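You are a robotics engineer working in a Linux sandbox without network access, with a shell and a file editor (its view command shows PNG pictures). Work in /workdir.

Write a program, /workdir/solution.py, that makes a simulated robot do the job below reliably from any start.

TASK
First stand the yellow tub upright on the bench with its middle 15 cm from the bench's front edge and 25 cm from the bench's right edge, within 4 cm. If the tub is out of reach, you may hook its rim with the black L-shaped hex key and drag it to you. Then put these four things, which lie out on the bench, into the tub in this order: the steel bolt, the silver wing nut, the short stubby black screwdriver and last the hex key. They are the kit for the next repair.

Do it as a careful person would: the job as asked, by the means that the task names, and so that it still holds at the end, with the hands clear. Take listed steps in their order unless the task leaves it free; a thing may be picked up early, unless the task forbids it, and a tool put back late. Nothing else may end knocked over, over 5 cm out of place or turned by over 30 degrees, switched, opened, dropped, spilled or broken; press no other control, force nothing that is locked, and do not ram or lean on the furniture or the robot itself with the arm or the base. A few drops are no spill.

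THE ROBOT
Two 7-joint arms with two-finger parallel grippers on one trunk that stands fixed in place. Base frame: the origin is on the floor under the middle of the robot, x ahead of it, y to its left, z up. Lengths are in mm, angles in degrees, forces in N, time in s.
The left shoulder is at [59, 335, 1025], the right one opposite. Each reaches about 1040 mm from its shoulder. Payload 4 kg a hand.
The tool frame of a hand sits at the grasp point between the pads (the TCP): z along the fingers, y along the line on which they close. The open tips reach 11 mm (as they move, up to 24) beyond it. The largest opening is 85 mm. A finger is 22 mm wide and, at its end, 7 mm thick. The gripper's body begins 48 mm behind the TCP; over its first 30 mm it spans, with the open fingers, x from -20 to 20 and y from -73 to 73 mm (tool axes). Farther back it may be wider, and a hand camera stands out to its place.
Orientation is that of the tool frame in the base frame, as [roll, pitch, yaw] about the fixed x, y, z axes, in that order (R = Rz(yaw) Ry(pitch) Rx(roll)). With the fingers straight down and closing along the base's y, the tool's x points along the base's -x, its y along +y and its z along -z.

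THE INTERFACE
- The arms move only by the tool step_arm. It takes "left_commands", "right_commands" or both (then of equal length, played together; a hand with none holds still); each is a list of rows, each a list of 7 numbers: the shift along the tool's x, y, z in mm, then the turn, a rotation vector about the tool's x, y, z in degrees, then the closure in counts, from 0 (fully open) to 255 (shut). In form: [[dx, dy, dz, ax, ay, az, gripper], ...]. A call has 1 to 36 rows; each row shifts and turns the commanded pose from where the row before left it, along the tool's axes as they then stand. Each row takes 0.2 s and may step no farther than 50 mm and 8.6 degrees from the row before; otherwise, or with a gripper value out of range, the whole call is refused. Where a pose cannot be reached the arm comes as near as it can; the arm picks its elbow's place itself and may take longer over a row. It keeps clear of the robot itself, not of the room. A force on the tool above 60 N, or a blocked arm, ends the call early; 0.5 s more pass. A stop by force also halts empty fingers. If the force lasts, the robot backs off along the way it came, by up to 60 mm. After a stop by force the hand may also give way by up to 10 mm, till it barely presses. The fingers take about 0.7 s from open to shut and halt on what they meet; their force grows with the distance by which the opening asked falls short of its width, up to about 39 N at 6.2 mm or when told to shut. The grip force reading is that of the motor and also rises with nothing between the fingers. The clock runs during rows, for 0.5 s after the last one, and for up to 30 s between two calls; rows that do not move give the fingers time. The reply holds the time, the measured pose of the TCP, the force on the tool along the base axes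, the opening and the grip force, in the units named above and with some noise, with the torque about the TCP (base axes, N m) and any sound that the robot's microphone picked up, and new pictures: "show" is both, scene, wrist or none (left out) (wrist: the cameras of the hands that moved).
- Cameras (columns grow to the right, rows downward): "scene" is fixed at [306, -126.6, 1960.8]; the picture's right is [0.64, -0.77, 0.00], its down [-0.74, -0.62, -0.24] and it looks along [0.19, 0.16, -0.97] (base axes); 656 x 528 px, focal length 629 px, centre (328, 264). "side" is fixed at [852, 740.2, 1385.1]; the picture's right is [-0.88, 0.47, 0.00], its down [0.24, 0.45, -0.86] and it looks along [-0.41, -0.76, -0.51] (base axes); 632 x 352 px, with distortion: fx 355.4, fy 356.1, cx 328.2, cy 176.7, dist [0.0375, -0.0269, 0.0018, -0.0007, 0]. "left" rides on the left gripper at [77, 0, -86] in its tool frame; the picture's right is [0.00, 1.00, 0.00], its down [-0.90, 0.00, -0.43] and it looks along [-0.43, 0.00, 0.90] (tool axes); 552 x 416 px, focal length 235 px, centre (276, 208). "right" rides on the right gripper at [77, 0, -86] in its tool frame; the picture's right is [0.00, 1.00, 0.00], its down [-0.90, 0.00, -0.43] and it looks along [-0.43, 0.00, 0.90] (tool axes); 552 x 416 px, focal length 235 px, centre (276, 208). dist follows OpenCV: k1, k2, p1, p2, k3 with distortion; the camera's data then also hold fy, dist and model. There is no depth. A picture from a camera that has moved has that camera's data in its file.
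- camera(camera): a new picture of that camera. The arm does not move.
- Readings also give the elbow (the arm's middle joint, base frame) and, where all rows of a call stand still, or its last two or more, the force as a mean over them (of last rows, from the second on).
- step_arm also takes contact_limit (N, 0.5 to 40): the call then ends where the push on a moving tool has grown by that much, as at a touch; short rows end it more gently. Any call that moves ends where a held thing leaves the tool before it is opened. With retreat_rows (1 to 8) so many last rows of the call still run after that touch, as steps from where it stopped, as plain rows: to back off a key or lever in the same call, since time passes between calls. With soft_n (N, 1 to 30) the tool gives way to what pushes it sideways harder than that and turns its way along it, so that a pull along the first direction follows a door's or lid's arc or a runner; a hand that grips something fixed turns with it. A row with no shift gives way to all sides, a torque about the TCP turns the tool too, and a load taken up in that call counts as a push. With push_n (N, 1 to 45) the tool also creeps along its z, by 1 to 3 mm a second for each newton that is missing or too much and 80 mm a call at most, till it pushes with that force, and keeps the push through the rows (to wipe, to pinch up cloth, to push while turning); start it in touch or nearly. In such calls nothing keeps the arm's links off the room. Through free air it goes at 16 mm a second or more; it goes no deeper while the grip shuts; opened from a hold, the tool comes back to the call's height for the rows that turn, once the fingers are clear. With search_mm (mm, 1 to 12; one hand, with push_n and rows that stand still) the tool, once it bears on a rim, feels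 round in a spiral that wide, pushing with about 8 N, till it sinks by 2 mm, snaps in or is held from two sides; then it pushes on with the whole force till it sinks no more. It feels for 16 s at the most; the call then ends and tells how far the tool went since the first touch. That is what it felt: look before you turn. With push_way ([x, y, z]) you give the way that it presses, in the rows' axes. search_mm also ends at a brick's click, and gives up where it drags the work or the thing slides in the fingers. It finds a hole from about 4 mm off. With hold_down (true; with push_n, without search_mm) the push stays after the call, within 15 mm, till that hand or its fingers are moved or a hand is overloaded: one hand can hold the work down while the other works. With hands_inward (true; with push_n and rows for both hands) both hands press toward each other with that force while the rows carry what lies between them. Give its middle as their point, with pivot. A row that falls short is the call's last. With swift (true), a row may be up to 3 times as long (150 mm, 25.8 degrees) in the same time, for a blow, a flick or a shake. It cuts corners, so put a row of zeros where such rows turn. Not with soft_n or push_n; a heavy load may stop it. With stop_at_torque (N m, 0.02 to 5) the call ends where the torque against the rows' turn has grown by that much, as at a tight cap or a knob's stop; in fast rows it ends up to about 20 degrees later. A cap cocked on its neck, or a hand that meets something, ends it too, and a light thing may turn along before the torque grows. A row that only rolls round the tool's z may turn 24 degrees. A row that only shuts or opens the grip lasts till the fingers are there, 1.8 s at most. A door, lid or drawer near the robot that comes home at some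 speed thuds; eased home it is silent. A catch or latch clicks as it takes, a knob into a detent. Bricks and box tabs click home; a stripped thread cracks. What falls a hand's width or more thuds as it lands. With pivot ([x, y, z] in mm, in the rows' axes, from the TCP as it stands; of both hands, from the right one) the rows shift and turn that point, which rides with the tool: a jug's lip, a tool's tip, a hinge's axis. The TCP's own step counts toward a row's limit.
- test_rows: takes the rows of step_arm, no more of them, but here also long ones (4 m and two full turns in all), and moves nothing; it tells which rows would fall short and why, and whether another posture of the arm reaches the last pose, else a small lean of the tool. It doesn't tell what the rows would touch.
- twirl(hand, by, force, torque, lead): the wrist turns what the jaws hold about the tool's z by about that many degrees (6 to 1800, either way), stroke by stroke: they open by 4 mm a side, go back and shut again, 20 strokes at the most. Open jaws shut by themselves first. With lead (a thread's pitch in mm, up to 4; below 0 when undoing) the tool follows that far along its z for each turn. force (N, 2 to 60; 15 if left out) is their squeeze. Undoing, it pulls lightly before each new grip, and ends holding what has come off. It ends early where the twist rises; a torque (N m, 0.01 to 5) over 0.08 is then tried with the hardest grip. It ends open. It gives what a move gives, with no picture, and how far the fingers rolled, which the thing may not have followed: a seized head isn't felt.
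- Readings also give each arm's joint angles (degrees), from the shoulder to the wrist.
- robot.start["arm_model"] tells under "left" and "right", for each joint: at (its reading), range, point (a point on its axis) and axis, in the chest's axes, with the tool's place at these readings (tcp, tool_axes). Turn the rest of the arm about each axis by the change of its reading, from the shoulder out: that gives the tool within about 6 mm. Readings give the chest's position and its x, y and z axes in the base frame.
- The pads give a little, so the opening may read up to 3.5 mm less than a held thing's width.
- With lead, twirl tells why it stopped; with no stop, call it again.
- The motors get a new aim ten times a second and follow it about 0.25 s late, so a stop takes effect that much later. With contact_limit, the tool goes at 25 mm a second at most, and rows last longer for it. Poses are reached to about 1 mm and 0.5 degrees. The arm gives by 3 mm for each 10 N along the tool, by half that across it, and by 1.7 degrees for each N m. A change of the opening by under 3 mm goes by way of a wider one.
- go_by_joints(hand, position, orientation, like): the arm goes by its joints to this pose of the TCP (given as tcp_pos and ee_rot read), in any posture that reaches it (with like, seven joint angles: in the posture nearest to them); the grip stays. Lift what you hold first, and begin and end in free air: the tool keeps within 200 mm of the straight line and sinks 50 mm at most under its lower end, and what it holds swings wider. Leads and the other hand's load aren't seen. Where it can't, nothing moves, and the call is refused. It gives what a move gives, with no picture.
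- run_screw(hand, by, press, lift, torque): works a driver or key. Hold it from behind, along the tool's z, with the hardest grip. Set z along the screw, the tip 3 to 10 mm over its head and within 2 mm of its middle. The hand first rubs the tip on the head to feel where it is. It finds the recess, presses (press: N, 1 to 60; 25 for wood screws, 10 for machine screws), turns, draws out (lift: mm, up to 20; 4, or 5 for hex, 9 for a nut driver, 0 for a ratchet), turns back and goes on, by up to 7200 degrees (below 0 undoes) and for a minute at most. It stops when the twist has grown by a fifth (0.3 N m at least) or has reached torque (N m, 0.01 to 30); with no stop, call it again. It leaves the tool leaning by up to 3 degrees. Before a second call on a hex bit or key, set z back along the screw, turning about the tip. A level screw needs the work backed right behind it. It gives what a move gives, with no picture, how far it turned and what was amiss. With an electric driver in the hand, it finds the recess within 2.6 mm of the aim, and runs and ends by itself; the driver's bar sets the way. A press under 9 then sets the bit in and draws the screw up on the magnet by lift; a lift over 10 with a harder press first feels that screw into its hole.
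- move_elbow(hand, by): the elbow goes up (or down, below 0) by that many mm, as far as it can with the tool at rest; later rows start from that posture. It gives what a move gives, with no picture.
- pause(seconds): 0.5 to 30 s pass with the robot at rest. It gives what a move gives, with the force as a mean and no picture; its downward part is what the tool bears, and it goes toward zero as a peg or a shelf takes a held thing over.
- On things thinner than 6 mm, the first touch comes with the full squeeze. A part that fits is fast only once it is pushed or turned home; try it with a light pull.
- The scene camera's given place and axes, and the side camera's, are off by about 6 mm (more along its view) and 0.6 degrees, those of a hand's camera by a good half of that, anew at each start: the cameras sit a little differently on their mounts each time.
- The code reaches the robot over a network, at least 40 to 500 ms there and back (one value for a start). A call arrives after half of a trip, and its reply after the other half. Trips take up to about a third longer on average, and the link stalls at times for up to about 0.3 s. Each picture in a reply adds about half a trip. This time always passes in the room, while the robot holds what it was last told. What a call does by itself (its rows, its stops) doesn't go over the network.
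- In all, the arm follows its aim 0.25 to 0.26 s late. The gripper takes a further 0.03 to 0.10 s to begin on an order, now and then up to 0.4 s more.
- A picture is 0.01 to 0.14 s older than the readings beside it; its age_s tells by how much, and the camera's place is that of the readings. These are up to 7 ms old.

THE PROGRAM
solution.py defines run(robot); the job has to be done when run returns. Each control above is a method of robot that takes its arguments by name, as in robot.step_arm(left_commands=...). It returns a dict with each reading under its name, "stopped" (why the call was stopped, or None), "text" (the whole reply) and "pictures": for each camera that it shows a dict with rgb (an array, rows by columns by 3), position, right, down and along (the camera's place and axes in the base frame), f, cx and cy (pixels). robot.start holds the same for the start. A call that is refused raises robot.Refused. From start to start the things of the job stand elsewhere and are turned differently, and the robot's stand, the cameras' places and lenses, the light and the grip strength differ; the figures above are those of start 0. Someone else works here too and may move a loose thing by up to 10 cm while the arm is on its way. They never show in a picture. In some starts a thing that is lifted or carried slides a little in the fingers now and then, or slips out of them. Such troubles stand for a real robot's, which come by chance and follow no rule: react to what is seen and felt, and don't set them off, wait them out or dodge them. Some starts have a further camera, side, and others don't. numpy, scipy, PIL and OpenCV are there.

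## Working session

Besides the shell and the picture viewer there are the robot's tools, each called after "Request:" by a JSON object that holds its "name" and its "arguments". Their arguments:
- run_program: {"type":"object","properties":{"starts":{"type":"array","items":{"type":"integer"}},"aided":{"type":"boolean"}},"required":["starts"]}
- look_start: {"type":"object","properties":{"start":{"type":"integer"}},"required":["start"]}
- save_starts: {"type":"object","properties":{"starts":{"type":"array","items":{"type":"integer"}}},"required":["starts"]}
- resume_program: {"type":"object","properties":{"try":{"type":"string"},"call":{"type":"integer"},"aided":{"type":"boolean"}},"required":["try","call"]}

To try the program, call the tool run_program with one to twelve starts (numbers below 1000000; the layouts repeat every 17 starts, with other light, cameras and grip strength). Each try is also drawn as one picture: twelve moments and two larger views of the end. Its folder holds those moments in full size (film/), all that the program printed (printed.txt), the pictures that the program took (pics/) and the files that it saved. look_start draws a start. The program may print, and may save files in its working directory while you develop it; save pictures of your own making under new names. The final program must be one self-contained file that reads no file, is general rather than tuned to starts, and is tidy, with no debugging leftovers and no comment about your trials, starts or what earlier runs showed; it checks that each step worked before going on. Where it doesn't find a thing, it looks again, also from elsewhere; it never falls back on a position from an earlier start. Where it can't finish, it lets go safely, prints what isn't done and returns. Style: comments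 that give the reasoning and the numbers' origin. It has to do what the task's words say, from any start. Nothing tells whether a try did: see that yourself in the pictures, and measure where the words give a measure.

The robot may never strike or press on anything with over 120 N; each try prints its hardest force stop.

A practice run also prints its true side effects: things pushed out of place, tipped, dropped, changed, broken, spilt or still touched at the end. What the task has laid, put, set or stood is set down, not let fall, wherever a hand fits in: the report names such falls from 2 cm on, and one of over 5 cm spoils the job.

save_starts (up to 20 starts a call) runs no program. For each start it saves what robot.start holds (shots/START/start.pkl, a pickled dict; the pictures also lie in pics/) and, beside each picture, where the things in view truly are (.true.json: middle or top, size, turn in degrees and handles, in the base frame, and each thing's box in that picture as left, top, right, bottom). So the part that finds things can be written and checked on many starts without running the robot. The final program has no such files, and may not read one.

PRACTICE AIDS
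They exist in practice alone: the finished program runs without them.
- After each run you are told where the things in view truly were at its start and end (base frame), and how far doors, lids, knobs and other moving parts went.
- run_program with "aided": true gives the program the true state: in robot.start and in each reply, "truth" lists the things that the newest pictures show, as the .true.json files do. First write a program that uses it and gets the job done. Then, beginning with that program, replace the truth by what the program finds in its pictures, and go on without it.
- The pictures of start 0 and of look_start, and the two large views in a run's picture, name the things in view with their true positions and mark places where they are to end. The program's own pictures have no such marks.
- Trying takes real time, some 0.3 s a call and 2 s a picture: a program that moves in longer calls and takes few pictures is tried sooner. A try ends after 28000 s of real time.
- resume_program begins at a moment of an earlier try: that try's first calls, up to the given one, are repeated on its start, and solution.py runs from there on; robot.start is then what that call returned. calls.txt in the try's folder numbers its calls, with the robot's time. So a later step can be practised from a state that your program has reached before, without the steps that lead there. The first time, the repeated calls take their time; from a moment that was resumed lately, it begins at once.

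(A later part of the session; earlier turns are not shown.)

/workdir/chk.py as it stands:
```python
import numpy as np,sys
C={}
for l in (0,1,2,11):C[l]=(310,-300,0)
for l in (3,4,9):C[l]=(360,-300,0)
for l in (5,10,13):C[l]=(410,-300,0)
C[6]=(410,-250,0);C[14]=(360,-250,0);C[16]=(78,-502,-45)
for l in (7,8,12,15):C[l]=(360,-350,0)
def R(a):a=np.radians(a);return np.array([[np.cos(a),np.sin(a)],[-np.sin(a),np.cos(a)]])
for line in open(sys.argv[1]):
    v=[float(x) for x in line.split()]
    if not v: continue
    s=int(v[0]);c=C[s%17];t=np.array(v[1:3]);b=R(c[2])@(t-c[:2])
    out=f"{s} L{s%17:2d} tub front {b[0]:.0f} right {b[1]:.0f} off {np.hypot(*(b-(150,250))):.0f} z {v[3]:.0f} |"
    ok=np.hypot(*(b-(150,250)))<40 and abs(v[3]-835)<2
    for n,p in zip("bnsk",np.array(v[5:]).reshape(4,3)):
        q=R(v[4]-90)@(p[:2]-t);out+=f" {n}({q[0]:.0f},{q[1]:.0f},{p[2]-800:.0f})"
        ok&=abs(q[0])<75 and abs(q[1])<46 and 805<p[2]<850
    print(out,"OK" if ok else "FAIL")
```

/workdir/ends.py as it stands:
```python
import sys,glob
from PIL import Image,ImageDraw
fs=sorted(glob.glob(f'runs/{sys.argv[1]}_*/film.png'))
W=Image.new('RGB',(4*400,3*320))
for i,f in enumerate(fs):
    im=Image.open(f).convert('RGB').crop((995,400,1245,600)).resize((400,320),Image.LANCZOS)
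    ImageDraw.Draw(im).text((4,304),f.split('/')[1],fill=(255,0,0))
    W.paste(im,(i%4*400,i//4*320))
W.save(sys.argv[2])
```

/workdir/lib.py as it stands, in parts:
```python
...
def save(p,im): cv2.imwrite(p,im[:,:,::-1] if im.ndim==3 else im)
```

View /workdir/v/ends34.png

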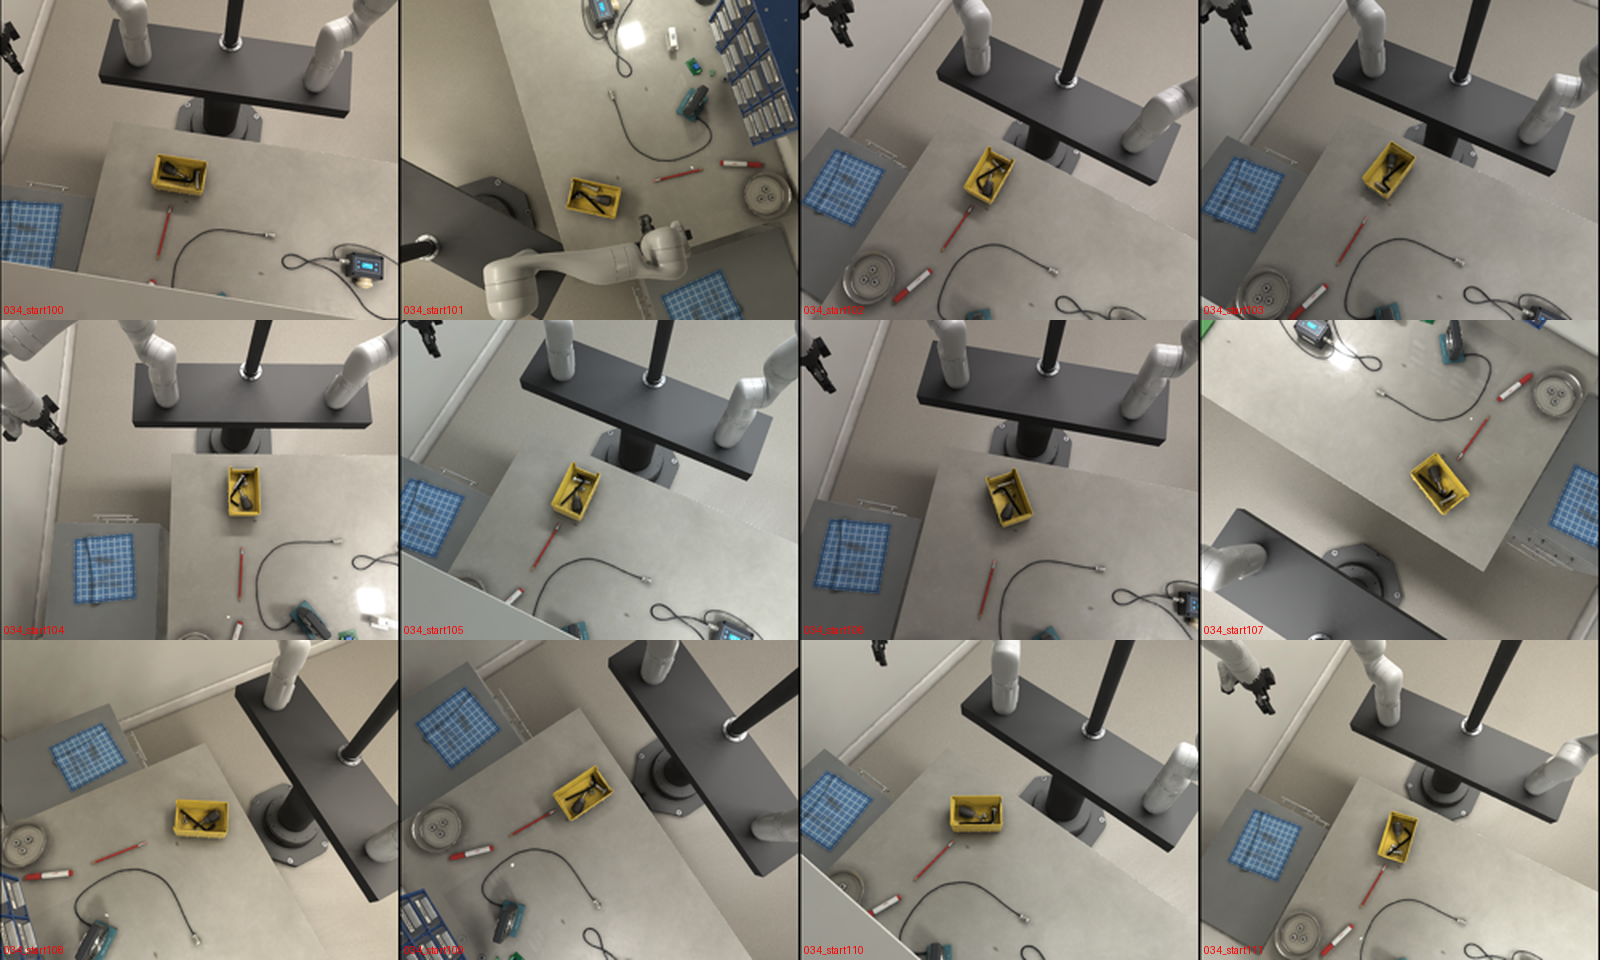

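Request:
{"name": "run_program", "arguments": {"starts": [112,113,114,115,116,117,118,119,120,121,122,123]}}

```text
start 112: the program ran to its end; ended at 343 s after 145 calls; force stops 0; side effects: none; picture: runs/035_start112/film.png
truly, at the start (base frame, mm): parts tub middle [784.0, -215.0, 835.0], turned 176.0 degrees; bolt middle [776.0, 287.0, 809.0], turned -173.0 degrees; wing nut middle [521.0, 271.0, 810.0], turned 137.0 degrees; stubby screwdriver middle [454.0, -240.0, 816.0], turned -103.0 degrees; large hex key middle [640.0, 135.0, 804.0], turned -138.0 degrees; fan plug middle [716.0, 264.0, 807.0], turned 11.0 degrees; fan lock ring middle [715.0, 275.0, 808.0], turned to 360.0 degrees (shut 0.0, open 360.0)
truly, at the end (base frame, mm): parts tub middle [557.0, -47.0, 835.0], turned 100.0 degrees; bolt middle [611.0, -50.0, 813.0], turned 96.0 degrees; wing nut middle [587.0, -69.0, 814.0], turned 116.0 degrees; stubby screwdriver middle [546.0, -54.0, 820.0], turned 33.0 degrees; large hex key middle [569.0, -48.0, 816.0], turned 149.0 degrees
truly, parts that move: fan lock ring turns from 0 (shut) to 360 (open) degrees: 360 at the start, 360 to 360 on the way, 360 at the end; fan rotor turns from 0 (shut) to 360 (open) degrees: -0 at the start, -0 to -0 on the way, -0 at the end; bottom third small parts cabinet drawer slides from 0 (shut) to 125 (open) mm: 0 at the start, 0 to 0 on the way, 0 at the end; bottom right small parts cabinet drawer slides from 0 (shut) to 125 (open) mm: 0 at the start, 0 to 0 on the way, 0 at the end; third third small parts cabinet drawer slides from 0 (shut) to 125 (open) mm: 0 at the start, 0 to 0 on the way, 0 at the end; heater lock ring turns from 0 (shut) to 360 (open) degrees: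 0 at the start, 0 to 0 on the way, 0 at the end; sensor housing slides from 0 (shut) to 0 (open) mm: 0 at the start, 0 to 0 on the way, 0 at the end; unit button slides from 0 (shut) to 2 (open) mm: -0 at the start, -0 to -0 on the way, -0 at the end
The bolt is in the tub.
The wing nut is in the tub.
The screwdriver is in the tub.
The hex key is in the tub.
All steps are done and the tub stands at its place.

start 113: the program ran to its end; ended at 339 s after 170 calls; force stops 0; side effects: none; picture: runs/035_start113/film.png
truly, at the start (base frame, mm): parts tub middle [710.0, -194.0, 835.0], turned -16.0 degrees; bolt middle [461.0, 193.0, 809.0], turned 166.0 degrees; wing nut middle [437.0, 249.0, 810.0], turned -93.0 degrees; stubby screwdriver middle [550.0, -204.0, 816.0], turned 25.0 degrees; large hex key middle [374.0, 163.0, 804.0], turned 109.0 degrees; fan plug middle [616.0, 264.0, 807.0], turned 11.0 degrees; fan lock ring middle [615.0, 275.0, 808.0], turned to 360.0 degrees (shut 0.0, open 360.0)
truly, at the end (base frame, mm): parts tub middle [459.0, -50.0, 835.0], turned -79.0 degrees; bolt middle [408.0, -65.0, 813.0], turned 111.0 degrees; wing nut middle [432.0, -48.0, 814.0], turned -60.0 degrees; stubby screwdriver middle [476.0, -54.0, 820.0], turned 158.0 degrees; large hex key middle [468.0, -42.0, 809.0], turned -150.0 degrees; heater lead middle [645.0, 622.0, 805.0]; thermostat middle [670.0, 550.0, 828.0], turned -90.0 degrees; heater lock ring middle [664.0, 498.0, 832.0], turned to 0.0 degrees (shut 0.0, open 360.0); heater plug middle [664.0, 487.0, 832.0], turned 104.0 degrees; notebook middle [460.0, 950.0, 806.0], turned 0.0 degrees
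truly, parts that move: fan lock ring turns from 0 (shut) to 360 (open) degrees: 360 at the start, 360 to 360 on the way, 360 at the end; heater lock ring turns from 0 (shut) to 360 (open) degrees: 0 at the start, 0 to 0 on the way, 0 at the end; fan rotor turns from 0 (shut) to 360 (open) degrees: -0 at the start, -0 to -0 on the way, -0 at the end; bottom right small parts cabinet drawer slides from 0 (shut) to 125 (open) mm: 0 at the start, 0 to 0 on the way, 0 at the end; sensor housing slides from 0 (shut) to 0 (open) mm: 0 at the start, 0 to 0 on the way, 0 at the end; unit button slides from 0 (shut) to 2 (open) mm: -0 at the start, -0 to -0 on the way, -0 at the end; power button slides from 0 (shut) to 1 (open) mm: -0 at the start, -0 to -0 on the way, -0 at the end; settings button slides from 0 (shut) to 1 (open) mm: -0 at the start, -0 to -0 on the way, -0 at the end
The bolt is in the tub.
The wing nut is in the tub.
The screwdriver is in the tub.
The hex key is in the tub.
All steps are done and the tub stands at its place.

start 114: the program ran to its end; ended at 432 s after 184 calls; force stops 0; side effects: none; picture: runs/035_start114/film.png
truly, at the start (base frame, mm): parts tub middle [731.0, -211.0, 835.0], turned 89.0 degrees; work bench top [750.0, 500.0, 800.0], turned -90.0 degrees; bolt middle [621.0, 83.0, 809.0], turned -100.0 degrees; wing nut middle [467.0, 203.0, 810.0], turned -70.0 degrees; stubby screwdriver middle [452.0, -296.0, 816.0], turned 20.0 degrees; large hex key middle [384.0, 32.0, 804.0], turned -104.0 degrees
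truly, at the end (base frame, mm): parts tub middle [512.0, -110.0, 835.0], turned 51.0 degrees; work bench top [750.0, 500.0, 800.0], turned -90.0 degrees; bolt middle [553.0, -144.0, 813.0], turned -120.0 degrees; wing nut middle [527.0, -138.0, 815.0], turned -122.0 degrees; stubby screwdriver middle [497.0, -106.0, 820.0], turned -18.0 degrees; large hex key middle [532.0, -97.0, 812.0], turned -65.0 degrees; notebook middle [510.0, 900.0, 806.0], turned 0.0 degrees
truly, parts that move: fan rotor turns from 0 (shut) to 360 (open) degrees: -0 at the start, -0 to -0 on the way, -0 at the end; fan lock ring turns from 0 (shut) to 360 (open) degrees: 360 at the start, 360 to 360 on the way, 360 at the end; heater lock ring turns from 0 (shut) to 360 (open) degrees: 0 at the start, 0 to 0 on the way, 0 at the end; unit button slides from 0 (shut) to 2 (open) mm: -0 at the start, -0 to -0 on the way, -0 at the end; sensor housing slides from 0 (shut) to 0 (open) mm: 0 at the start, 0 to 0 on the way, 0 at the end; power button slides from 0 (shut) to 1 (open) mm: -0 at the start, -0 to -0 on the way, -0 at the end; settings button slides from 0 (shut) to 1 (open) mm: -0 at the start, -0 to -0 on the way, -0 at the end; down arrow button slides from 0 (shut) to 1 (open) mm: -0 at the start, -0 to -0 on the way, -0 at the end
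The bolt is in the tub.
The wing nut is in the tub.
Looking again, because the load slipped out of the fingers.
The screwdriver is in the tub.
Looking again, because the load slipped out of the fingers.
The hex key is in the tub.
All steps are done and the tub stands at its place.

start 115: the program ran to its end; ended at 358 s after 132 calls; force stops 0; side effects: none; picture: runs/035_start115/film.png
truly, at the start (base frame, mm): parts tub middle [864.0, -243.0, 835.0], turned 66.0 degrees; work bench top [800.0, 550.0, 800.0], turned -90.0 degrees; bolt middle [616.0, 259.0, 809.0], turned -77.0 degrees; wing nut middle [695.0, 168.0, 810.0], turned 101.0 degrees; stubby screwdriver middle [461.0, -234.0, 816.0], turned -139.0 degrees; large hex key middle [519.0, 312.0, 804.0], turned 164.0 degrees; fan plug middle [716.0, 264.0, 807.0], turned 11.0 degrees
truly, at the end (base frame, mm): parts tub middle [563.0, -53.0, 835.0], turned 90.0 degrees; work bench top [800.0, 550.0, 800.0], turned -90.0 degrees; bolt middle [614.0, -54.0, 813.0], turned -73.0 degrees; wing nut middle [573.0, -63.0, 814.0], turned 29.0 degrees; stubby screwdriver middle [546.0, -48.0, 821.0], turned -26.0 degrees; large hex key middle [550.0, -49.0, 816.0], turned 12.0 degrees
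truly, parts that move: fan rotor turns from 0 (shut) to 360 (open) degrees: -0 at the start, -0 to -0 on the way, -0 at the end; bottom right small parts cabinet drawer slides from 0 (shut) to 125 (open) mm: 0 at the start, 0 to 0 on the way, 0 at the end; fan lock ring turns from 0 (shut) to 360 (open) degrees: 360 at the start, 360 to 360 on the way, 360 at the end; sensor housing slides from 0 (shut) to 0 (open) mm: 0 at the start, 0 to 0 on the way, 0 at the end; unit button slides from 0 (shut) to 2 (open) mm: -0 at the start, -0 to -0 on the way, -0 at the end; heater lock ring turns from 0 (shut) to 360 (open) degrees: 0 at the start, 0 to 0 on the way, 0 at the end; power button slides from 0 (shut) to 1 (open) mm: -0 at the start, -0 to -0 on the way, -0 at the end; settings button slides from 0 (shut) to 1 (open) mm: -0 at the start, -0 to -0 on the way, -0 at the end
The bolt is in the tub.
The wing nut is in the tub.
The screwdriver is in the tub.
The hex key is in the tub.
All steps are done and the tub stands at its place.

start 116: the program ran to its end; ended at 341 s after 151 calls; force stops 0; side effects: none; picture: runs/035_start116/film.png
truly, at the start (base frame, mm): parts tub middle [780.0, -176.0, 835.0], turned 54.0 degrees; bolt middle [660.0, -34.0, 809.0], turned 33.0 degrees; wing nut middle [569.0, 250.0, 810.0], turned 42.0 degrees; stubby screwdriver middle [504.0, -194.0, 816.0], turned -51.0 degrees; large hex key middle [501.0, 363.0, 804.0], turned -124.0 degrees
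truly, at the end (base frame, mm): parts tub middle [510.0, -6.0, 835.0], turned 10.0 degrees; bolt middle [522.0, -61.0, 813.0], turned 8.0 degrees; wing nut middle [518.0, -32.0, 814.0], turned 0.0 degrees; stubby screwdriver middle [501.0, 10.0, 820.0], turned -52.0 degrees; large hex key middle [538.0, -10.0, 813.0], turned -106.0 degrees
truly, parts that move: fan lock ring turns from 0 (shut) to 360 (open) degrees: 360 at the start, 360 to 360 on the way, 360 at the end; fan rotor turns from 0 (shut) to 360 (open) degrees: -0 at the start, -0 to -0 on the way, -0 at the end; bottom third small parts cabinet drawer slides from 0 (shut) to 125 (open) mm: 0 at the start, 0 to 0 on the way, 0 at the end; bottom right small parts cabinet drawer slides from 0 (shut) to 125 (open) mm: 0 at the start, 0 to 0 on the way, 0 at the end; third third small parts cabinet drawer slides from 0 (shut) to 125 (open) mm: 0 at the start, 0 to 0 on the way, 0 at the end; third right small parts cabinet drawer slides from 0 (shut) to 125 (open) mm: 0 at the start, 0 to 0 on the way, 0 at the end; bottom second small parts cabinet drawer slides from 0 (shut) to 125 (open) mm: 0 at the start, 0 to 0 on the way, 0 at the end; bottom left small parts cabinet drawer slides from 0 (shut) to 125 (open) mm: 0 at the start, 0 to 0 on the way, 0 at the end
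Looking again, because the tub is no longer where it was.
The bolt is in the tub.
The wing nut is in the tub.
The screwdriver is in the tub.
The hex key is in the tub.
All steps are done and the tub stands at its place.

start 117: the program ran to its end; ended at 317 s after 140 calls; force stops 0; side effects: none; picture: runs/035_start117/film.png
truly, at the start (base frame, mm): parts tub middle [768.0, -230.0, 835.0], turned -90.0 degrees; bolt middle [408.0, -67.0, 809.0], turned 91.0 degrees; wing nut middle [581.0, 174.0, 810.0], turned -150.0 degrees; stubby screwdriver middle [471.0, -292.0, 816.0], turned -62.0 degrees; large hex key middle [441.0, 203.0, 804.0], turned -140.0 degrees; fan plug middle [666.0, 214.0, 807.0], turned 11.0 degrees; fan lock ring middle [665.0, 225.0, 808.0], turned to 360.0 degrees (shut 0.0, open 360.0)
truly, at the end (base frame, mm): parts tub middle [533.0, -97.0, 835.0], turned -180.0 degrees; bolt middle [529.0, -47.0, 813.0], turned 22.0 degrees; wing nut middle [546.0, -72.0, 814.0], turned -171.0 degrees; stubby screwdriver middle [527.0, -112.0, 822.0], turned 68.0 degrees; large hex key middle [536.0, -104.0, 815.0], turned 94.0 degrees; notebook middle [510.0, 900.0, 806.0], turned 0.0 degrees; heater lead middle [695.0, 572.0, 805.0]
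truly, parts that move: fan lock ring turns from 0 (shut) to 360 (open) degrees: 360 at the start, 360 to 360 on the way, 360 at the end; fan rotor turns from 0 (shut) to 360 (open) degrees: -0 at the start, -0 to -0 on the way, -0 at the end; bottom right small parts cabinet drawer slides from 0 (shut) to 125 (open) mm: 0 at the start, 0 to 0 on the way, 0 at the end; third right small parts cabinet drawer slides from 0 (shut) to 125 (open) mm: 0 at the start, 0 to 0 on the way, 0 at the end; bottom third small parts cabinet drawer slides from 0 (shut) to 125 (open) mm: 0 at the start, 0 to 0 on the way, 0 at the end; heater lock ring turns from 0 (shut) to 360 (open) degrees: 0 at the start, 0 to 0 on the way, 0 at the end; unit button slides from 0 (shut) to 2 (open) mm: -0 at the start, -0 to -0 on the way, -0 at the end; sensor housing slides from 0 (shut) to 0 (open) mm: 0 at the start, 0 to 0 on the way, 0 at the end
The bolt is in the tub.
The wing nut is in the tub.
The screwdriver is in the tub.
The hex key is in the tub.
All steps are done and the tub stands at its place.

start 118: the program ran to its end; ended at 476 s after 261 calls; force stops 0; side effects: none; picture: runs/035_start118/film.png
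truly, at the start (base frame, mm): parts tub middle [513.0, -767.0, 835.0], turned -135.0 degrees; work bench top [955.0, -177.0, 800.0], turned -135.0 degrees; bolt middle [492.0, -383.0, 809.0], turned -127.0 degrees; wing nut middle [571.0, -337.0, 810.0], turned 135.0 degrees; stubby screwdriver middle [336.0, -644.0, 816.0], turned -89.0 degrees; large hex key middle [553.0, -150.0, 804.0], turned 157.0 degrees; pencil middle [554.0, -641.0, 804.0], turned -49.0 degrees; fan lead middle [636.0, -540.0, 802.0]; fan lock ring middle [700.0, -311.0, 808.0], turned to 360.0 degrees (shut 0.0, open 360.0); fan plug middle [693.0, -320.0, 807.0], turned -34.0 degrees
truly, at the end (base frame, mm): parts tub middle [358.0, -411.0, 835.0], turned -75.0 degrees; bolt middle [309.0, -423.0, 813.0], turned -86.0 degrees; wing nut middle [338.0, -419.0, 816.0], turned -92.0 degrees; stubby screwdriver middle [376.0, -418.0, 821.0], turned 177.0 degrees; large hex key middle [369.0, -409.0, 809.0], turned -156.0 degrees; pencil middle [554.0, -641.0, 804.0], turned -49.0 degrees; fan lead middle [636.0, -540.0, 802.0]
truly, parts that move: fan lock ring turns from 0 (shut) to 360 (open) degrees: 360 at the start, 360 to 360 on the way, 360 at the end; fan rotor turns from 0 (shut) to 360 (open) degrees: -0 at the start, -0 to -0 on the way, -0 at the end; bottom right small parts cabinet drawer slides from 0 (shut) to 125 (open) mm: 0 at the start, 0 to 0 on the way, 0 at the end; heater lock ring turns from 0 (shut) to 360 (open) degrees: 0 at the start, 0 to 0 on the way, 0 at the end; unit button slides from 0 (shut) to 2 (open) mm: -0 at the start, -0 to -0 on the way, -0 at the end; power button slides from 0 (shut) to 1 (open) mm: -0 at the start, -0 to -0 on the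 way, -0 at the end; third right small parts cabinet drawer slides from 0 (shut) to 125 (open) mm: 0 at the start, 0 to 0 on the way, 0 at the end; sensor housing slides from 0 (shut) to 0 (open) mm: 0 at the start, 0 to 0 on the way, 0 at the end
The bolt is in the tub.
The wing nut is in the tub.
Looking again, because the load slipped out of the fingers.
Looking again, because the load slipped out of the fingers.
The screwdriver is in the tub.
The hex key is in the tub.
All steps are done and the tub stands at its place.

start 119: the program ran to its end; ended at 329 s after 148 calls; force stops 0; side effects: none; picture: runs/035_start119/film.png
truly, at the start (base frame, mm): parts tub middle [706.0, -206.0, 835.0], turned -101.0 degrees; bolt middle [344.0, 210.0, 809.0], turned -111.0 degrees; wing nut middle [595.0, 372.0, 810.0], turned 156.0 degrees; stubby screwdriver middle [344.0, -206.0, 816.0], turned 133.0 degrees; large hex key middle [479.0, 158.0, 804.0], turned -4.0 degrees; fan plug middle [616.0, 264.0, 807.0], turned 11.0 degrees; fan lock ring middle [615.0, 275.0, 808.0], turned to 360.0 degrees (shut 0.0, open 360.0); pencil middle [649.0, -62.0, 804.0], turned -4.0 degrees
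truly, at the end (base frame, mm): parts tub middle [455.0, -49.0, 835.0], turned -90.0 degrees; bolt middle [399.0, -45.0, 813.0], turned -103.0 degrees; wing nut middle [427.0, -57.0, 814.0], turned 96.0 degrees; stubby screwdriver middle [471.0, -44.0, 820.0], turned -149.0 degrees; large hex key middle [440.0, -46.0, 816.0], turned -32.0 degrees; heater lead middle [645.0, 622.0, 805.0]; thermostat middle [670.0, 550.0, 828.0], turned -90.0 degrees; heater plug middle [664.0, 487.0, 832.0], turned 104.0 degrees; notebook middle [460.0, 950.0, 806.0], turned 0.0 degrees
truly, parts that move: fan lock ring turns from 0 (shut) to 360 (open) degrees: 360 at the start, 360 to 360 on the way, 360 at the end; heater lock ring turns from 0 (shut) to 360 (open) degrees: 0 at the start, 0 to 0 on the way, 0 at the end; fan rotor turns from 0 (shut) to 360 (open) degrees: -0 at the start, -0 to -0 on the way, -0 at the end; bottom right small parts cabinet drawer slides from 0 (shut) to 125 (open) mm: 0 at the start, 0 to 0 on the way, 0 at the end; sensor housing slides from 0 (shut) to 0 (open) mm: 0 at the start, 0 to 0 on the way, 0 at the end; unit button slides from 0 (shut) to 2 (open) mm: -0 at the start, -0 to -0 on the way, -0 at the end; power button slides from 0 (shut) to 1 (open) mm: -0 at the start, -0 to -0 on the way, -0 at the end; settings button slides from 0 (shut) to 1 (open) mm: -0 at the start, -0 to -0 on the way, -0 at the end
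The bolt is in the tub.
The wing nut is in the tub.
The screwdriver is in the tub.
The hex key is in the tub.
All steps are done and the tub stands at its place.

start 120: the program ran to its end; ended at 349 s after 150 calls; force stops 0; side effects: none; picture: runs/035_start120/film.png
truly, at the start (base frame, mm): parts tub middle [758.0, -255.0, 835.0], turned 86.0 degrees; bolt middle [483.0, 80.0, 809.0], turned -100.0 degrees; wing nut middle [543.0, 227.0, 810.0], turned -64.0 degrees; stubby screwdriver middle [426.0, -202.0, 816.0], turned 103.0 degrees; large hex key middle [418.0, 348.0, 804.0], turned -60.0 degrees; fan plug middle [616.0, 264.0, 807.0], turned 11.0 degrees; fan lock ring middle [615.0, 275.0, 808.0], turned to 360.0 degrees (shut 0.0, open 360.0); pencil middle [706.0, -62.0, 804.0], turned -4.0 degrees
truly, at the end (base frame, mm): parts tub middle [467.0, -61.0, 835.0], turned 69.0 degrees; bolt middle [515.0, -80.0, 813.0], turned -122.0 degrees; wing nut middle [492.0, -66.0, 814.0], turned -102.0 degrees; stubby screwdriver middle [449.0, -62.0, 822.0], turned -5.0 degrees; large hex key middle [477.0, -36.0, 817.0], turned -39.0 degrees; heater lead middle [645.0, 622.0, 805.0]; thermostat middle [670.0, 550.0, 828.0], turned -90.0 degrees; heater lock ring middle [664.0, 498.0, 832.0], turned to 0.0 degrees (shut 0.0, open 360.0); heater plug middle [664.0, 487.0, 832.0], turned 104.0 degrees
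truly, parts that move: fan lock ring turns from 0 (shut) to 360 (open) degrees: 360 at the start, 360 to 360 on the way, 360 at the end; heater lock ring turns from 0 (shut) to 360 (open) degrees: 0 at the start, 0 to 0 on the way, 0 at the end; fan rotor turns from 0 (shut) to 360 (open) degrees: -0 at the start, -0 to -0 on the way, -0 at the end; bottom right small parts cabinet drawer slides from 0 (shut) to 125 (open) mm: 0 at the start, 0 to 0 on the way, 0 at the end; third right small parts cabinet drawer slides from 0 (shut) to 125 (open) mm: 0 at the start, 0 to 0 on the way, 0 at the end; bottom third small parts cabinet drawer slides from 0 (shut) to 125 (open) mm: 0 at the start, 0 to 0 on the way, 0 at the end; third third small parts cabinet drawer slides from 0 (shut) to 125 (open) mm: 0 at the start, 0 to 0 on the way, 0 at the end; sensor housing slides from 0 (shut) to 0 (open) mm: 0 at the start, 0 to 0 on the way, 0 at the end
The bolt is in the tub.
The wing nut is in the tub.
The screwdriver is in the tub.
The hex key is in the tub.
All steps are done and the tub stands at its place.

start 121: the program ran to its end; ended at 347 s after 154 calls; force stops 0; side effects: none; picture: runs/035_start121/film.png
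truly, at the start (base frame, mm): parts tub middle [746.0, -235.0, 835.0], turned -91.0 degrees; work bench top [700.0, 550.0, 800.0], turned -90.0 degrees; bolt middle [574.0, 198.0, 809.0], turned -86.0 degrees; wing nut middle [386.0, 238.0, 810.0], turned 133.0 degrees; stubby screwdriver middle [458.0, -216.0, 816.0], turned -34.0 degrees; large hex key middle [454.0, 154.0, 804.0], turned 28.0 degrees
truly, at the end (base frame, mm): parts tub middle [456.0, -48.0, 835.0], turned -90.0 degrees; work bench top [700.0, 550.0, 800.0], turned -90.0 degrees; bolt middle [401.0, -48.0, 813.0], turned -82.0 degrees; wing nut middle [432.0, -57.0, 816.0], turned 119.0 degrees; stubby screwdriver middle [477.0, -44.0, 821.0], turned -157.0 degrees; large hex key middle [449.0, -38.0, 817.0], turned -39.0 degrees; heater lead middle [645.0, 622.0, 805.0]; thermostat middle [670.0, 550.0, 828.0], turned -90.0 degrees; notebook middle [460.0, 950.0, 806.0], turned 0.0 degrees
truly, parts that move: fan rotor turns from 0 (shut) to 360 (open) degrees: -0 at the start, -0 to -0 on the way, -0 at the end; fan lock ring turns from 0 (shut) to 360 (open) degrees: 360 at the start, 360 to 360 on the way, 360 at the end; bottom right small parts cabinet drawer slides from 0 (shut) to 125 (open) mm: 0 at the start, 0 to 0 on the way, 0 at the end; third right small parts cabinet drawer slides from 0 (shut) to 125 (open) mm: 0 at the start, 0 to 0 on the way, 0 at the end; bottom third small parts cabinet drawer slides from 0 (shut) to 125 (open) mm: 0 at the start, 0 to 0 on the way, 0 at the end; sensor housing slides from 0 (shut) to 0 (open) mm: 0 at the start, 0 to 0 on the way, 0 at the end; heater lock ring turns from 0 (shut) to 360 (open) degrees: 0 at the start, 0 to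 0 on the way, 0 at the end; power button slides from 0 (shut) to 1 (open) mm: -0 at the start, -0 to -0 on the way, -0 at the end
The bolt is in the tub.
The wing nut is in the tub.
The screwdriver is in the tub.
The hex key is in the tub.
All steps are done and the tub stands at its place.

start 122: the program ran to its end; ended at 352 s after 145 calls; force stops 0; side effects: none; picture: runs/035_start122/film.png
truly, at the start (base frame, mm): parts tub middle [775.0, -203.0, 835.0], turned -90.0 degrees; bolt middle [564.0, 97.0, 809.0], turned 107.0 degrees; wing nut middle [408.0, 294.0, 810.0], turned -143.0 degrees; stubby screwdriver middle [396.0, -235.0, 816.0], turned 86.0 degrees; large hex key middle [586.0, 232.0, 804.0], turned -134.0 degrees
truly, at the end (base frame, mm): parts tub middle [509.0, -51.0, 835.0], turned -90.0 degrees; bolt middle [459.0, -52.0, 813.0], turned 107.0 degrees; wing nut middle [488.0, -44.0, 815.0], turned 86.0 degrees; stubby screwdriver middle [527.0, -44.0, 820.0], turned -149.0 degrees; large hex key middle [513.0, -80.0, 817.0], turned 167.0 degrees; heater lead middle [695.0, 622.0, 805.0]
truly, parts that move: fan lock ring turns from 0 (shut) to 360 (open) degrees: 360 at the start, 360 to 360 on the way, 360 at the end; fan rotor turns from 0 (shut) to 360 (open) degrees: -0 at the start, -0 to -0 on the way, -0 at the end; bottom third small parts cabinet drawer slides from 0 (shut) to 125 (open) mm: 0 at the start, 0 to 0 on the way, 0 at the end; bottom right small parts cabinet drawer slides from 0 (shut) to 125 (open) mm: 0 at the start, 0 to 0 on the way, 0 at the end; third third small parts cabinet drawer slides from 0 (shut) to 125 (open) mm: 0 at the start, 0 to 0 on the way, 0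 at the end; third right small parts cabinet drawer slides from 0 (shut) to 125 (open) mm: 0 at the start, 0 to 0 on the way, 0 at the end; sensor housing slides from 0 (shut) to 0 (open) mm: 0 at the start, 0 to 0 on the way, 0 at the end; unit button slides from 0 (shut) to 2 (open) mm: -0 at the start, -0 to -0 on the way, -0 at the end
Looking again, because the load slipped out of the fingers.
The bolt is in the tub.
The wing nut is in the tub.
The screwdriver is in the tub.
The hex key is in the tub.
All steps are done and the tub stands at its place.

start 123: the program ran to its end; ended at 341 s after 146 calls; force stops 0; side effects: none; picture: runs/035_start123/film.png
truly, at the start (base frame, mm): parts tub middle [779.0, -201.0, 835.0], turned -61.0 degrees; bolt middle [421.0, 212.0, 809.0], turned -47.0 degrees; wing nut middle [554.0, 188.0, 810.0], turned -27.0 degrees; stubby screwdriver middle [519.0, -253.0, 816.0], turned 39.0 degrees; large hex key middle [578.0, 314.0, 804.0], turned -124.0 degrees; fan plug middle [666.0, 264.0, 807.0], turned 11.0 degrees; fan lock ring middle [665.0, 275.0, 808.0], turned to 360.0 degrees (shut 0.0, open 360.0)
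truly, at the end (base frame, mm): parts tub middle [506.0, -50.0, 835.0], turned -61.0 degrees; bolt middle [457.0, -81.0, 813.0], turned -53.0 degrees; wing nut middle [481.0, -61.0, 814.0], turned -50.0 degrees; stubby screwdriver middle [526.0, -44.0, 820.0], turned 169.0 degrees; large hex key middle [514.0, -53.0, 815.0], turned -133.0 degrees; heater lead middle [695.0, 622.0, 805.0]
truly, parts that move: fan lock ring turns from 0 (shut) to 360 (open) degrees: 360 at the start, 360 to 360 on the way, 360 at the end; fan rotor turns from 0 (shut) to 360 (open) degrees: -0 at the start, -0 to -0 on the way, -0 at the end; bottom second small parts cabinet drawer slides from 0 (shut) to 125 (open) mm: 0 at the start, 0 to 0 on the way, 0 at the end; third second small parts cabinet drawer slides from 0 (shut) to 125 (open) mm: 0 at the start, 0 to 0 on the way, 0 at the end; heater lock ring turns from 0 (shut) to 360 (open) degrees: 0 at the start, 0 to 0 on the way, 0 at the end; sensor housing slides from 0 (shut) to 0 (open) mm: 0 at the start, 0 to 0 on the way, 0 at the end; unit button slides from 0 (shut) to 2 (open) mm: -0 at the start, -0 to -0 on the way, -0 at the end; power button slides from 0 (shut) to 1 (open) mm: -0 at the start, -0 to -0 on the way, -0 at the end
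Looking again, because the bolt is no longer where it was.
The bolt is in the tub.
The wing nut is in the tub.
The screwdriver is in the tub.
The hex key is in the tub.
All steps are done and the tub stands at its place.
```

```bash
cd /workdir && cat > b35.txt <<'E'
112 557 -47 835 100 611 -50 813 587 -69 814 546 -54 820 569 -48 816
113 459 -50 835 -79 408 -65 813 432 -48 814 476 -54 820 468 -42 809
114 512 -110 835 51 553 -144 813 527 -138 815 497 -106 820 532 -97 812
115 563 -53 835 90 614 -54 813 573 -63 814 546 -48 821 550 -49 816
116 510 -6 835 10 522 -61 813 518 -32 814 501 10 820 538 -10 813
117 533 -97 835 -180 529 -47 813 546 -72 814 527 -112 822 536 -104 815
118 358 -411 835 -75 309 -423 813 338 -419 816 376 -418 821 369 -409 809
119 455 -49 835 -90 399 -45 813 427 -57 814 471 -44 820 440 -46 816
120 467 -61 835 69 515 -80 813 492 -66 814 449 -62 822 477 -36 817
121 456 -48 835 -90 401 -48 813 432 -57 816 477 -44 821 449 -38 817
122 509 -51 835 -90 459 -52 813 488 -44 815 527 -44 820 513 -80 817
123 506 -50 835 -61 457 -81 813 481 -61 814 526 -44 820 514 -53 815
E
python3 chk.py b35.txt; python3 ends.py 035 v/ends35.png
grep -h "Looking again\|Not " runs/03[45]_*/printed.txt | sort | uniq -c; echo; grep -c slipped runs/03[45]_*/printed.txt | grep -v ':0'; echo; grep -l "no longer" runs/03[45]_*/printed.txt
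cmp solution.py runs/035_start123/solution.py && echo "solution.py is the tested file"
grep -n -i "truth\|open(\|pickle\|imwrite\|\.save\|trial\|debug\|start [0-9]" solution.py; python3 -m pyflakes solution.py 2>&1 | head
```

```text
112 L10 tub front 147 right 253 off 4 z 835 | b(53,-12,13) n(26,-27,14) s(-12,-5,20) k(12,-3,16) OK
113 L11 tub front 149 right 250 off 1 z 835 | b(53,5,13) n(26,-7,14) s(-16,7,20) k(-10,-6,9) OK
114 L12 tub front 152 right 240 off 10 z 835 | b(53,-1,13) n(29,-12,15) s(-14,-6,20) k(7,23,12) OK
115 L13 tub front 153 right 247 off 4 z 835 | b(51,-1,13) n(10,-10,14) s(-17,5,21) k(-13,4,16) OK
116 L14 tub front 150 right 244 off 6 z 835 | b(56,2,13) n(27,3,14) s(-17,-6,20) k(9,27,13) OK
117 L15 tub front 173 right 253 off 23 z 835 | b(50,4,13) n(25,-13,14) s(-15,6,22) k(-7,-3,15) OK
118 L16 tub front 134 right 262 off 20 z 835 | b(50,-1,13) n(21,3,16) s(-16,11,21) k(-11,1,9) OK
119 L 0 tub front 145 right 251 off 5 z 835 | b(56,-4,13) n(28,8,14) s(-16,-5,20) k(15,-3,16) OK
120 L 1 tub front 157 right 239 off 13 z 835 | b(52,-1,13) n(25,4,14) s(-16,-7,22) k(0,27,17) OK
121 L 2 tub front 146 right 252 off 4 z 835 | b(55,-0,13) n(24,9,16) s(-21,-4,21) k(7,-10,17) OK
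122 L 3 tub front 149 right 249 off 1 z 835 | b(50,1,13) n(21,-7,15) s(-18,-7,20) k(-4,29,17) OK
123 L 4 tub front 146 right 250 off 4 z 835 | b(58,3,13) n(27,-2,14) s(-20,4,20) k(-6,7,15) OK
      2 Looking again, because the bolt is no longer where it was.
      1 Looking again, because the load met something before it was low enough.
     14 Looking again, because the load slipped out of the fingers.
      1 Looking again, because the screwdriver is no longer where it was.
      3 Looking again, because the tub is no longer where it was.

runs/034_start101/printed.txt:2
runs/034_start102/printed.txt:1
runs/034_start104/printed.txt:1
runs/034_start107/printed.txt:1
runs/034_start108/printed.txt:1
runs/034_start109/printed.txt:3
runs/035_start114/printed.txt:2
runs/035_start118/printed.txt:2
runs/035_start122/printed.txt:1

runs/034_start100/printed.txt
runs/034_start105/printed.txt
runs/034_start106/printed.txt
runs/034_start109/printed.txt
runs/035_start116/printed.txt
runs/035_start123/printed.txt
solution.py is the tested file
python3.13: No module named pyflakes
```

View /workdir/v/ends35.png

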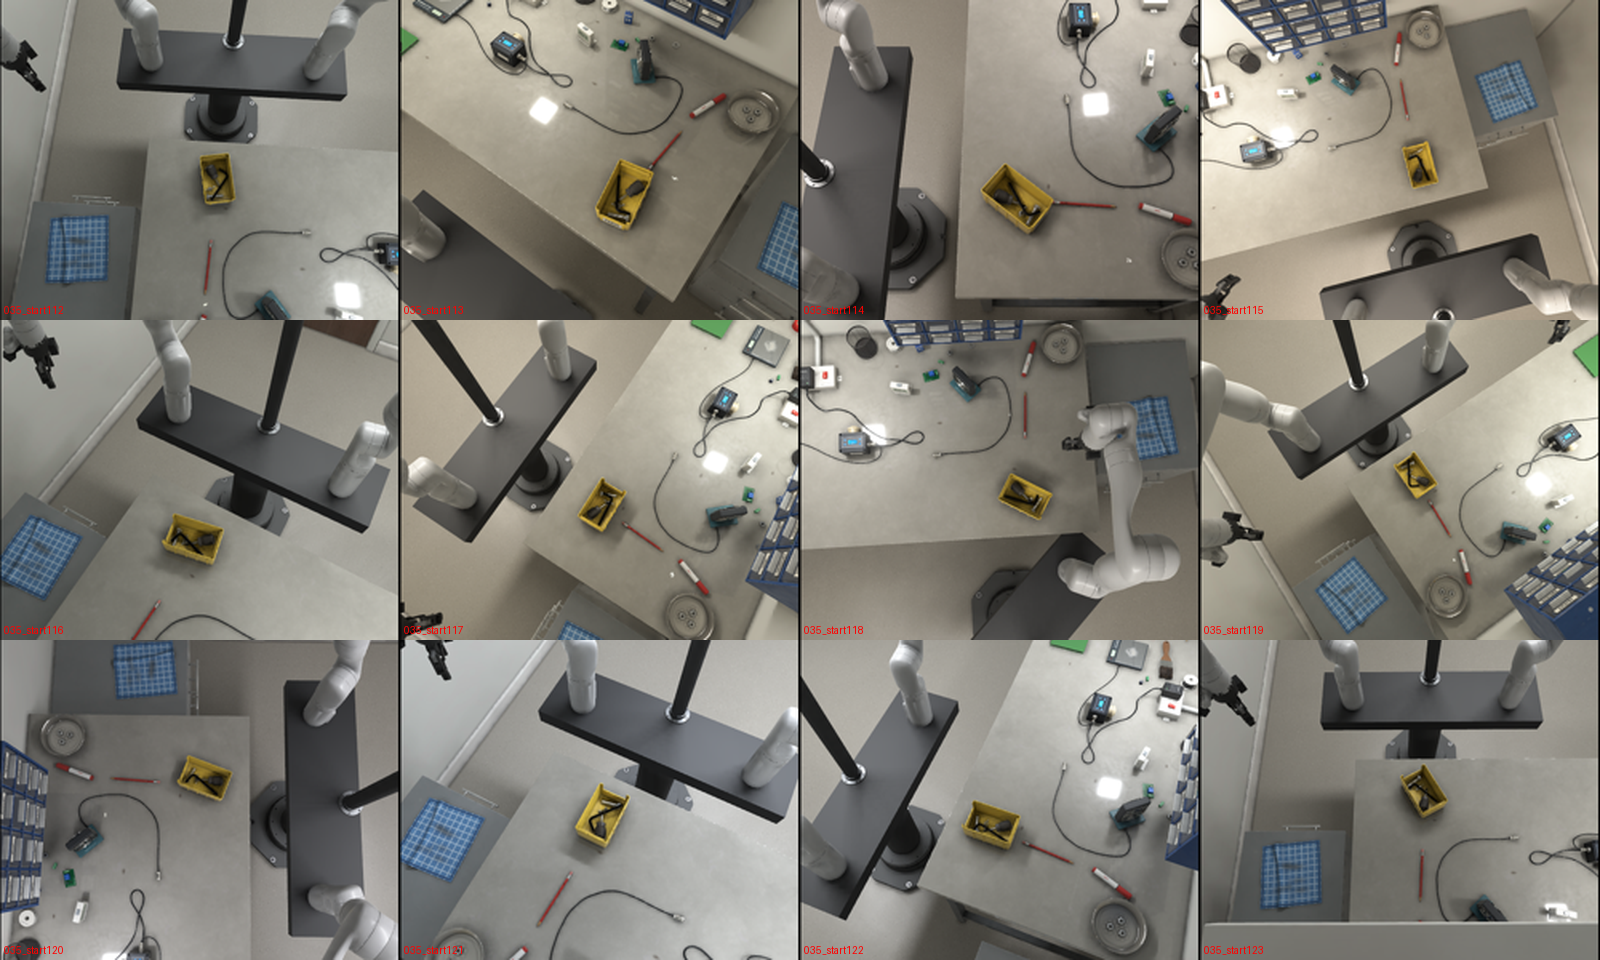

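View /workdir/runs/035_start118/film.png

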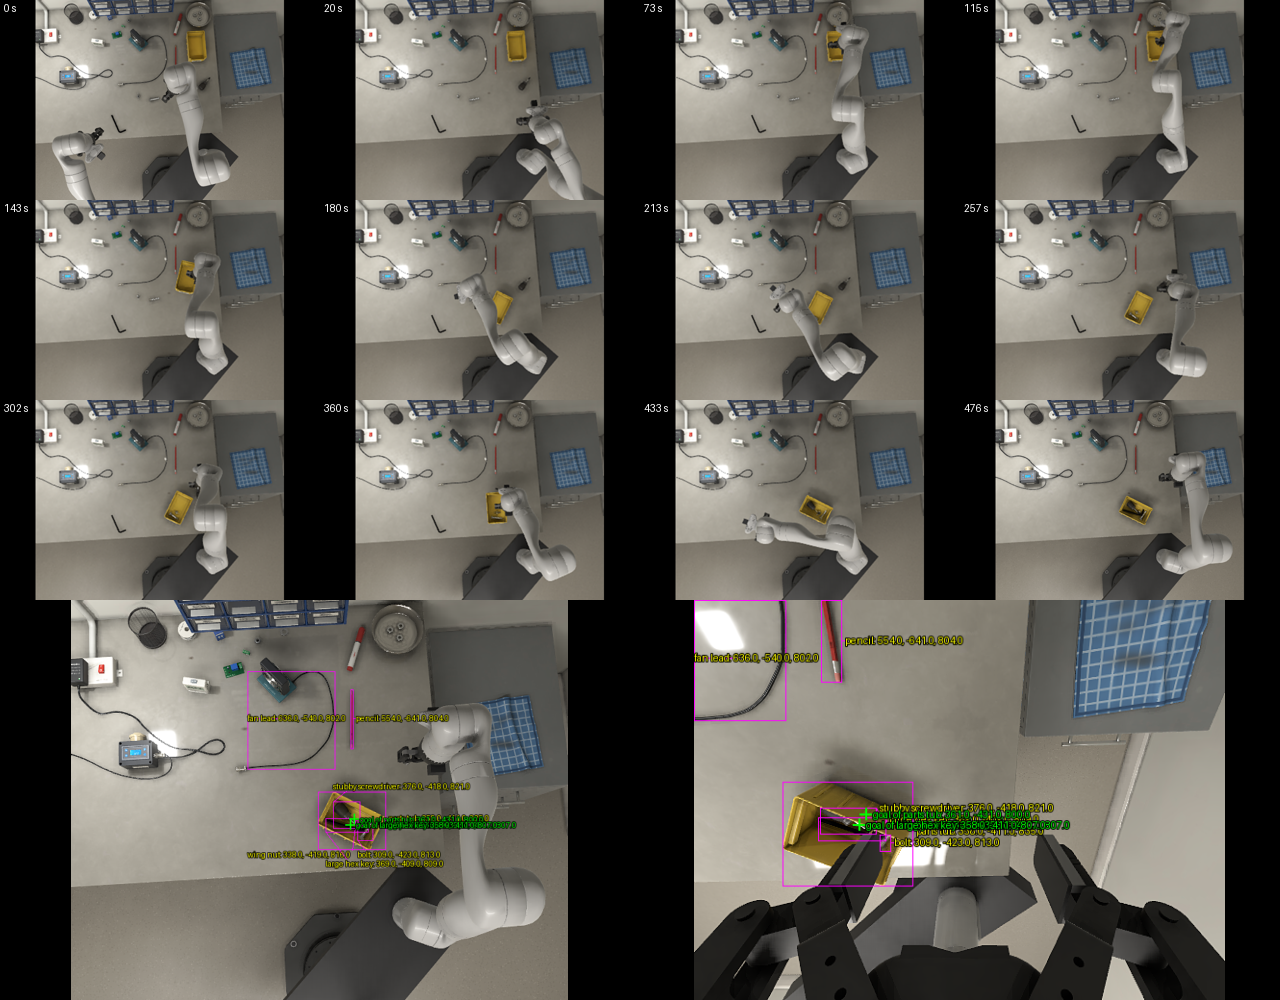

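```bash
cd /workdir && ls runs/035_start118/pics | grep png | tr '\n' ' '; echo; grep camera runs/035_start118/calls.txt | tr '\n' ';'; echo; cat pk.py
```

```text
000_left.png 000_right.png 000_scene.png 000_side.png 007_scene.png 011_right.png 014_right.png 018_right.png 021_right.png 025_right.png 029_right.png 033_right.png 037_right.png 040_right.png 044_right.png 051_right.png 057_right.png 060_right.png 065_right.png 068_right.png 073_right.png 076_right.png 081_right.png 084_right.png 088_right.png 092_right.png 095_right.png 107_right.png 110_right.png 115_right.png 117_scene.png 122_right.png 130_right.png 134_right.png 140_right.png 142_scene.png 147_right.png 155_right.png 159_right.png 164_right.png 167_scene.png 177_right.png 180_right.png 185_right.png 188_scene.png 198_right.png 201_right.png 204_right.png 206_right.png 212_right.png 217_right.png 220_right.png 224_right.png 228_right.png 232_right.png 235_right.png 247_right.png 250_right.png 256_right.png 258_scene.png 262_right.png 268_right.png 272_right.png 277_right.png 279_scene.png 284_right.png 291_right.png 295_scene.png 
5 14.5 s camera;8 19.8 s camera;11 23.6 s camera;14 28.0 s camera;17 31.7 s camera;20 35.4 s camera;23 39.2 s camera;26 74.1 s camera;29 78.8 s camera;32 83.3 s camera;35 91.3 s camera;40 114.9 s camera;45 121.2 s camera;48 124.2 s camera;52 128.5 s camera;55 131.4 s camera;59 135.6 s camera;62 138.6 s camera;66 142.8 s camera;69 145.8 s camera;73 150.1 s camera;76 153.0 s camera;79 156.0 s camera;89 172.2 s camera;92 175.8 s camera;96 186.1 s camera;98 188.5 s camera;103 197.0 s camera;110 210.7 s camera;113 214.5 s camera;118 228.4 s camera;120 230.9 s camera;125 239.7 s camera;132 253.6 s camera;135 257.2 s camera;140 269.1 s camera;142 271.8 s camera;151 287.1 s camera;154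 290.3 s camera;159 302.1 s camera;161 304.7 s camera;170 321.0 s camera;173 324.0 s camera;176 328.3 s camera;178 332.8 s camera;183 347.8 s camera;188 354.3 s camera;191 357.0 s camera;194 360.0 s camera;198 364.3 s camera;202 368.6 s camera;205 371.3 s camera;216 388.7 s camera;219 392.0 s camera;224 406.9 s camera;226 409.5 s camera;230 418.7 s camera;236 429.9 s camera;239 434.4 s camera;244 446.3 s camera;246 448.6 s camera;251 458.9 s camera;258 471.8 s camera;261 475.6 s camera;
import sys,pickle,cv2,numpy as np
out,n,sc=sys.argv[1],int(sys.argv[2]),float(sys.argv[3]); ims=[]
for a in sys.argv[4:]:
    run,idx=a.split(':'); D=pickle.load(open('runs/'+run+'/data.pkl','rb'))
    for i in map(int,idx.split(',')):
        im=cv2.resize(D[i]['pic']['rgb'][:,:,::-1],(int(552*sc),int(416*sc)),interpolation=cv2.INTER_AREA)
        cv2.putText(im,f"{run.split('start')[-1]}:{i} {D[i]['label']}",(5,16),0,0.5,(0,0,255),1); ims.append(im)
while len(ims)%n: ims.append(ims[0]*0)
cv2.imwrite(out,np.vstack([np.hstack(ims[i:i+n]) for i in range(0,len(ims),n)]))
```

```bash
cd /workdir && python3 - <<'E'
from PIL import Image,ImageDraw
ns=[155,159,177,180,198,201,204,212,247]
W=Image.new('RGB',(3*552,3*416))
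for i,n in enumerate(ns):
    im=Image.open(f'runs/035_start118/pics/{n:03d}_right.png').convert('RGB');ImageDraw.Draw(im).text((4,4),str(n),fill=(255,0,0));W.paste(im,(i%3*552,i//3*416))
W.save('v/s118.png')
E
```

```text
(no output)
```

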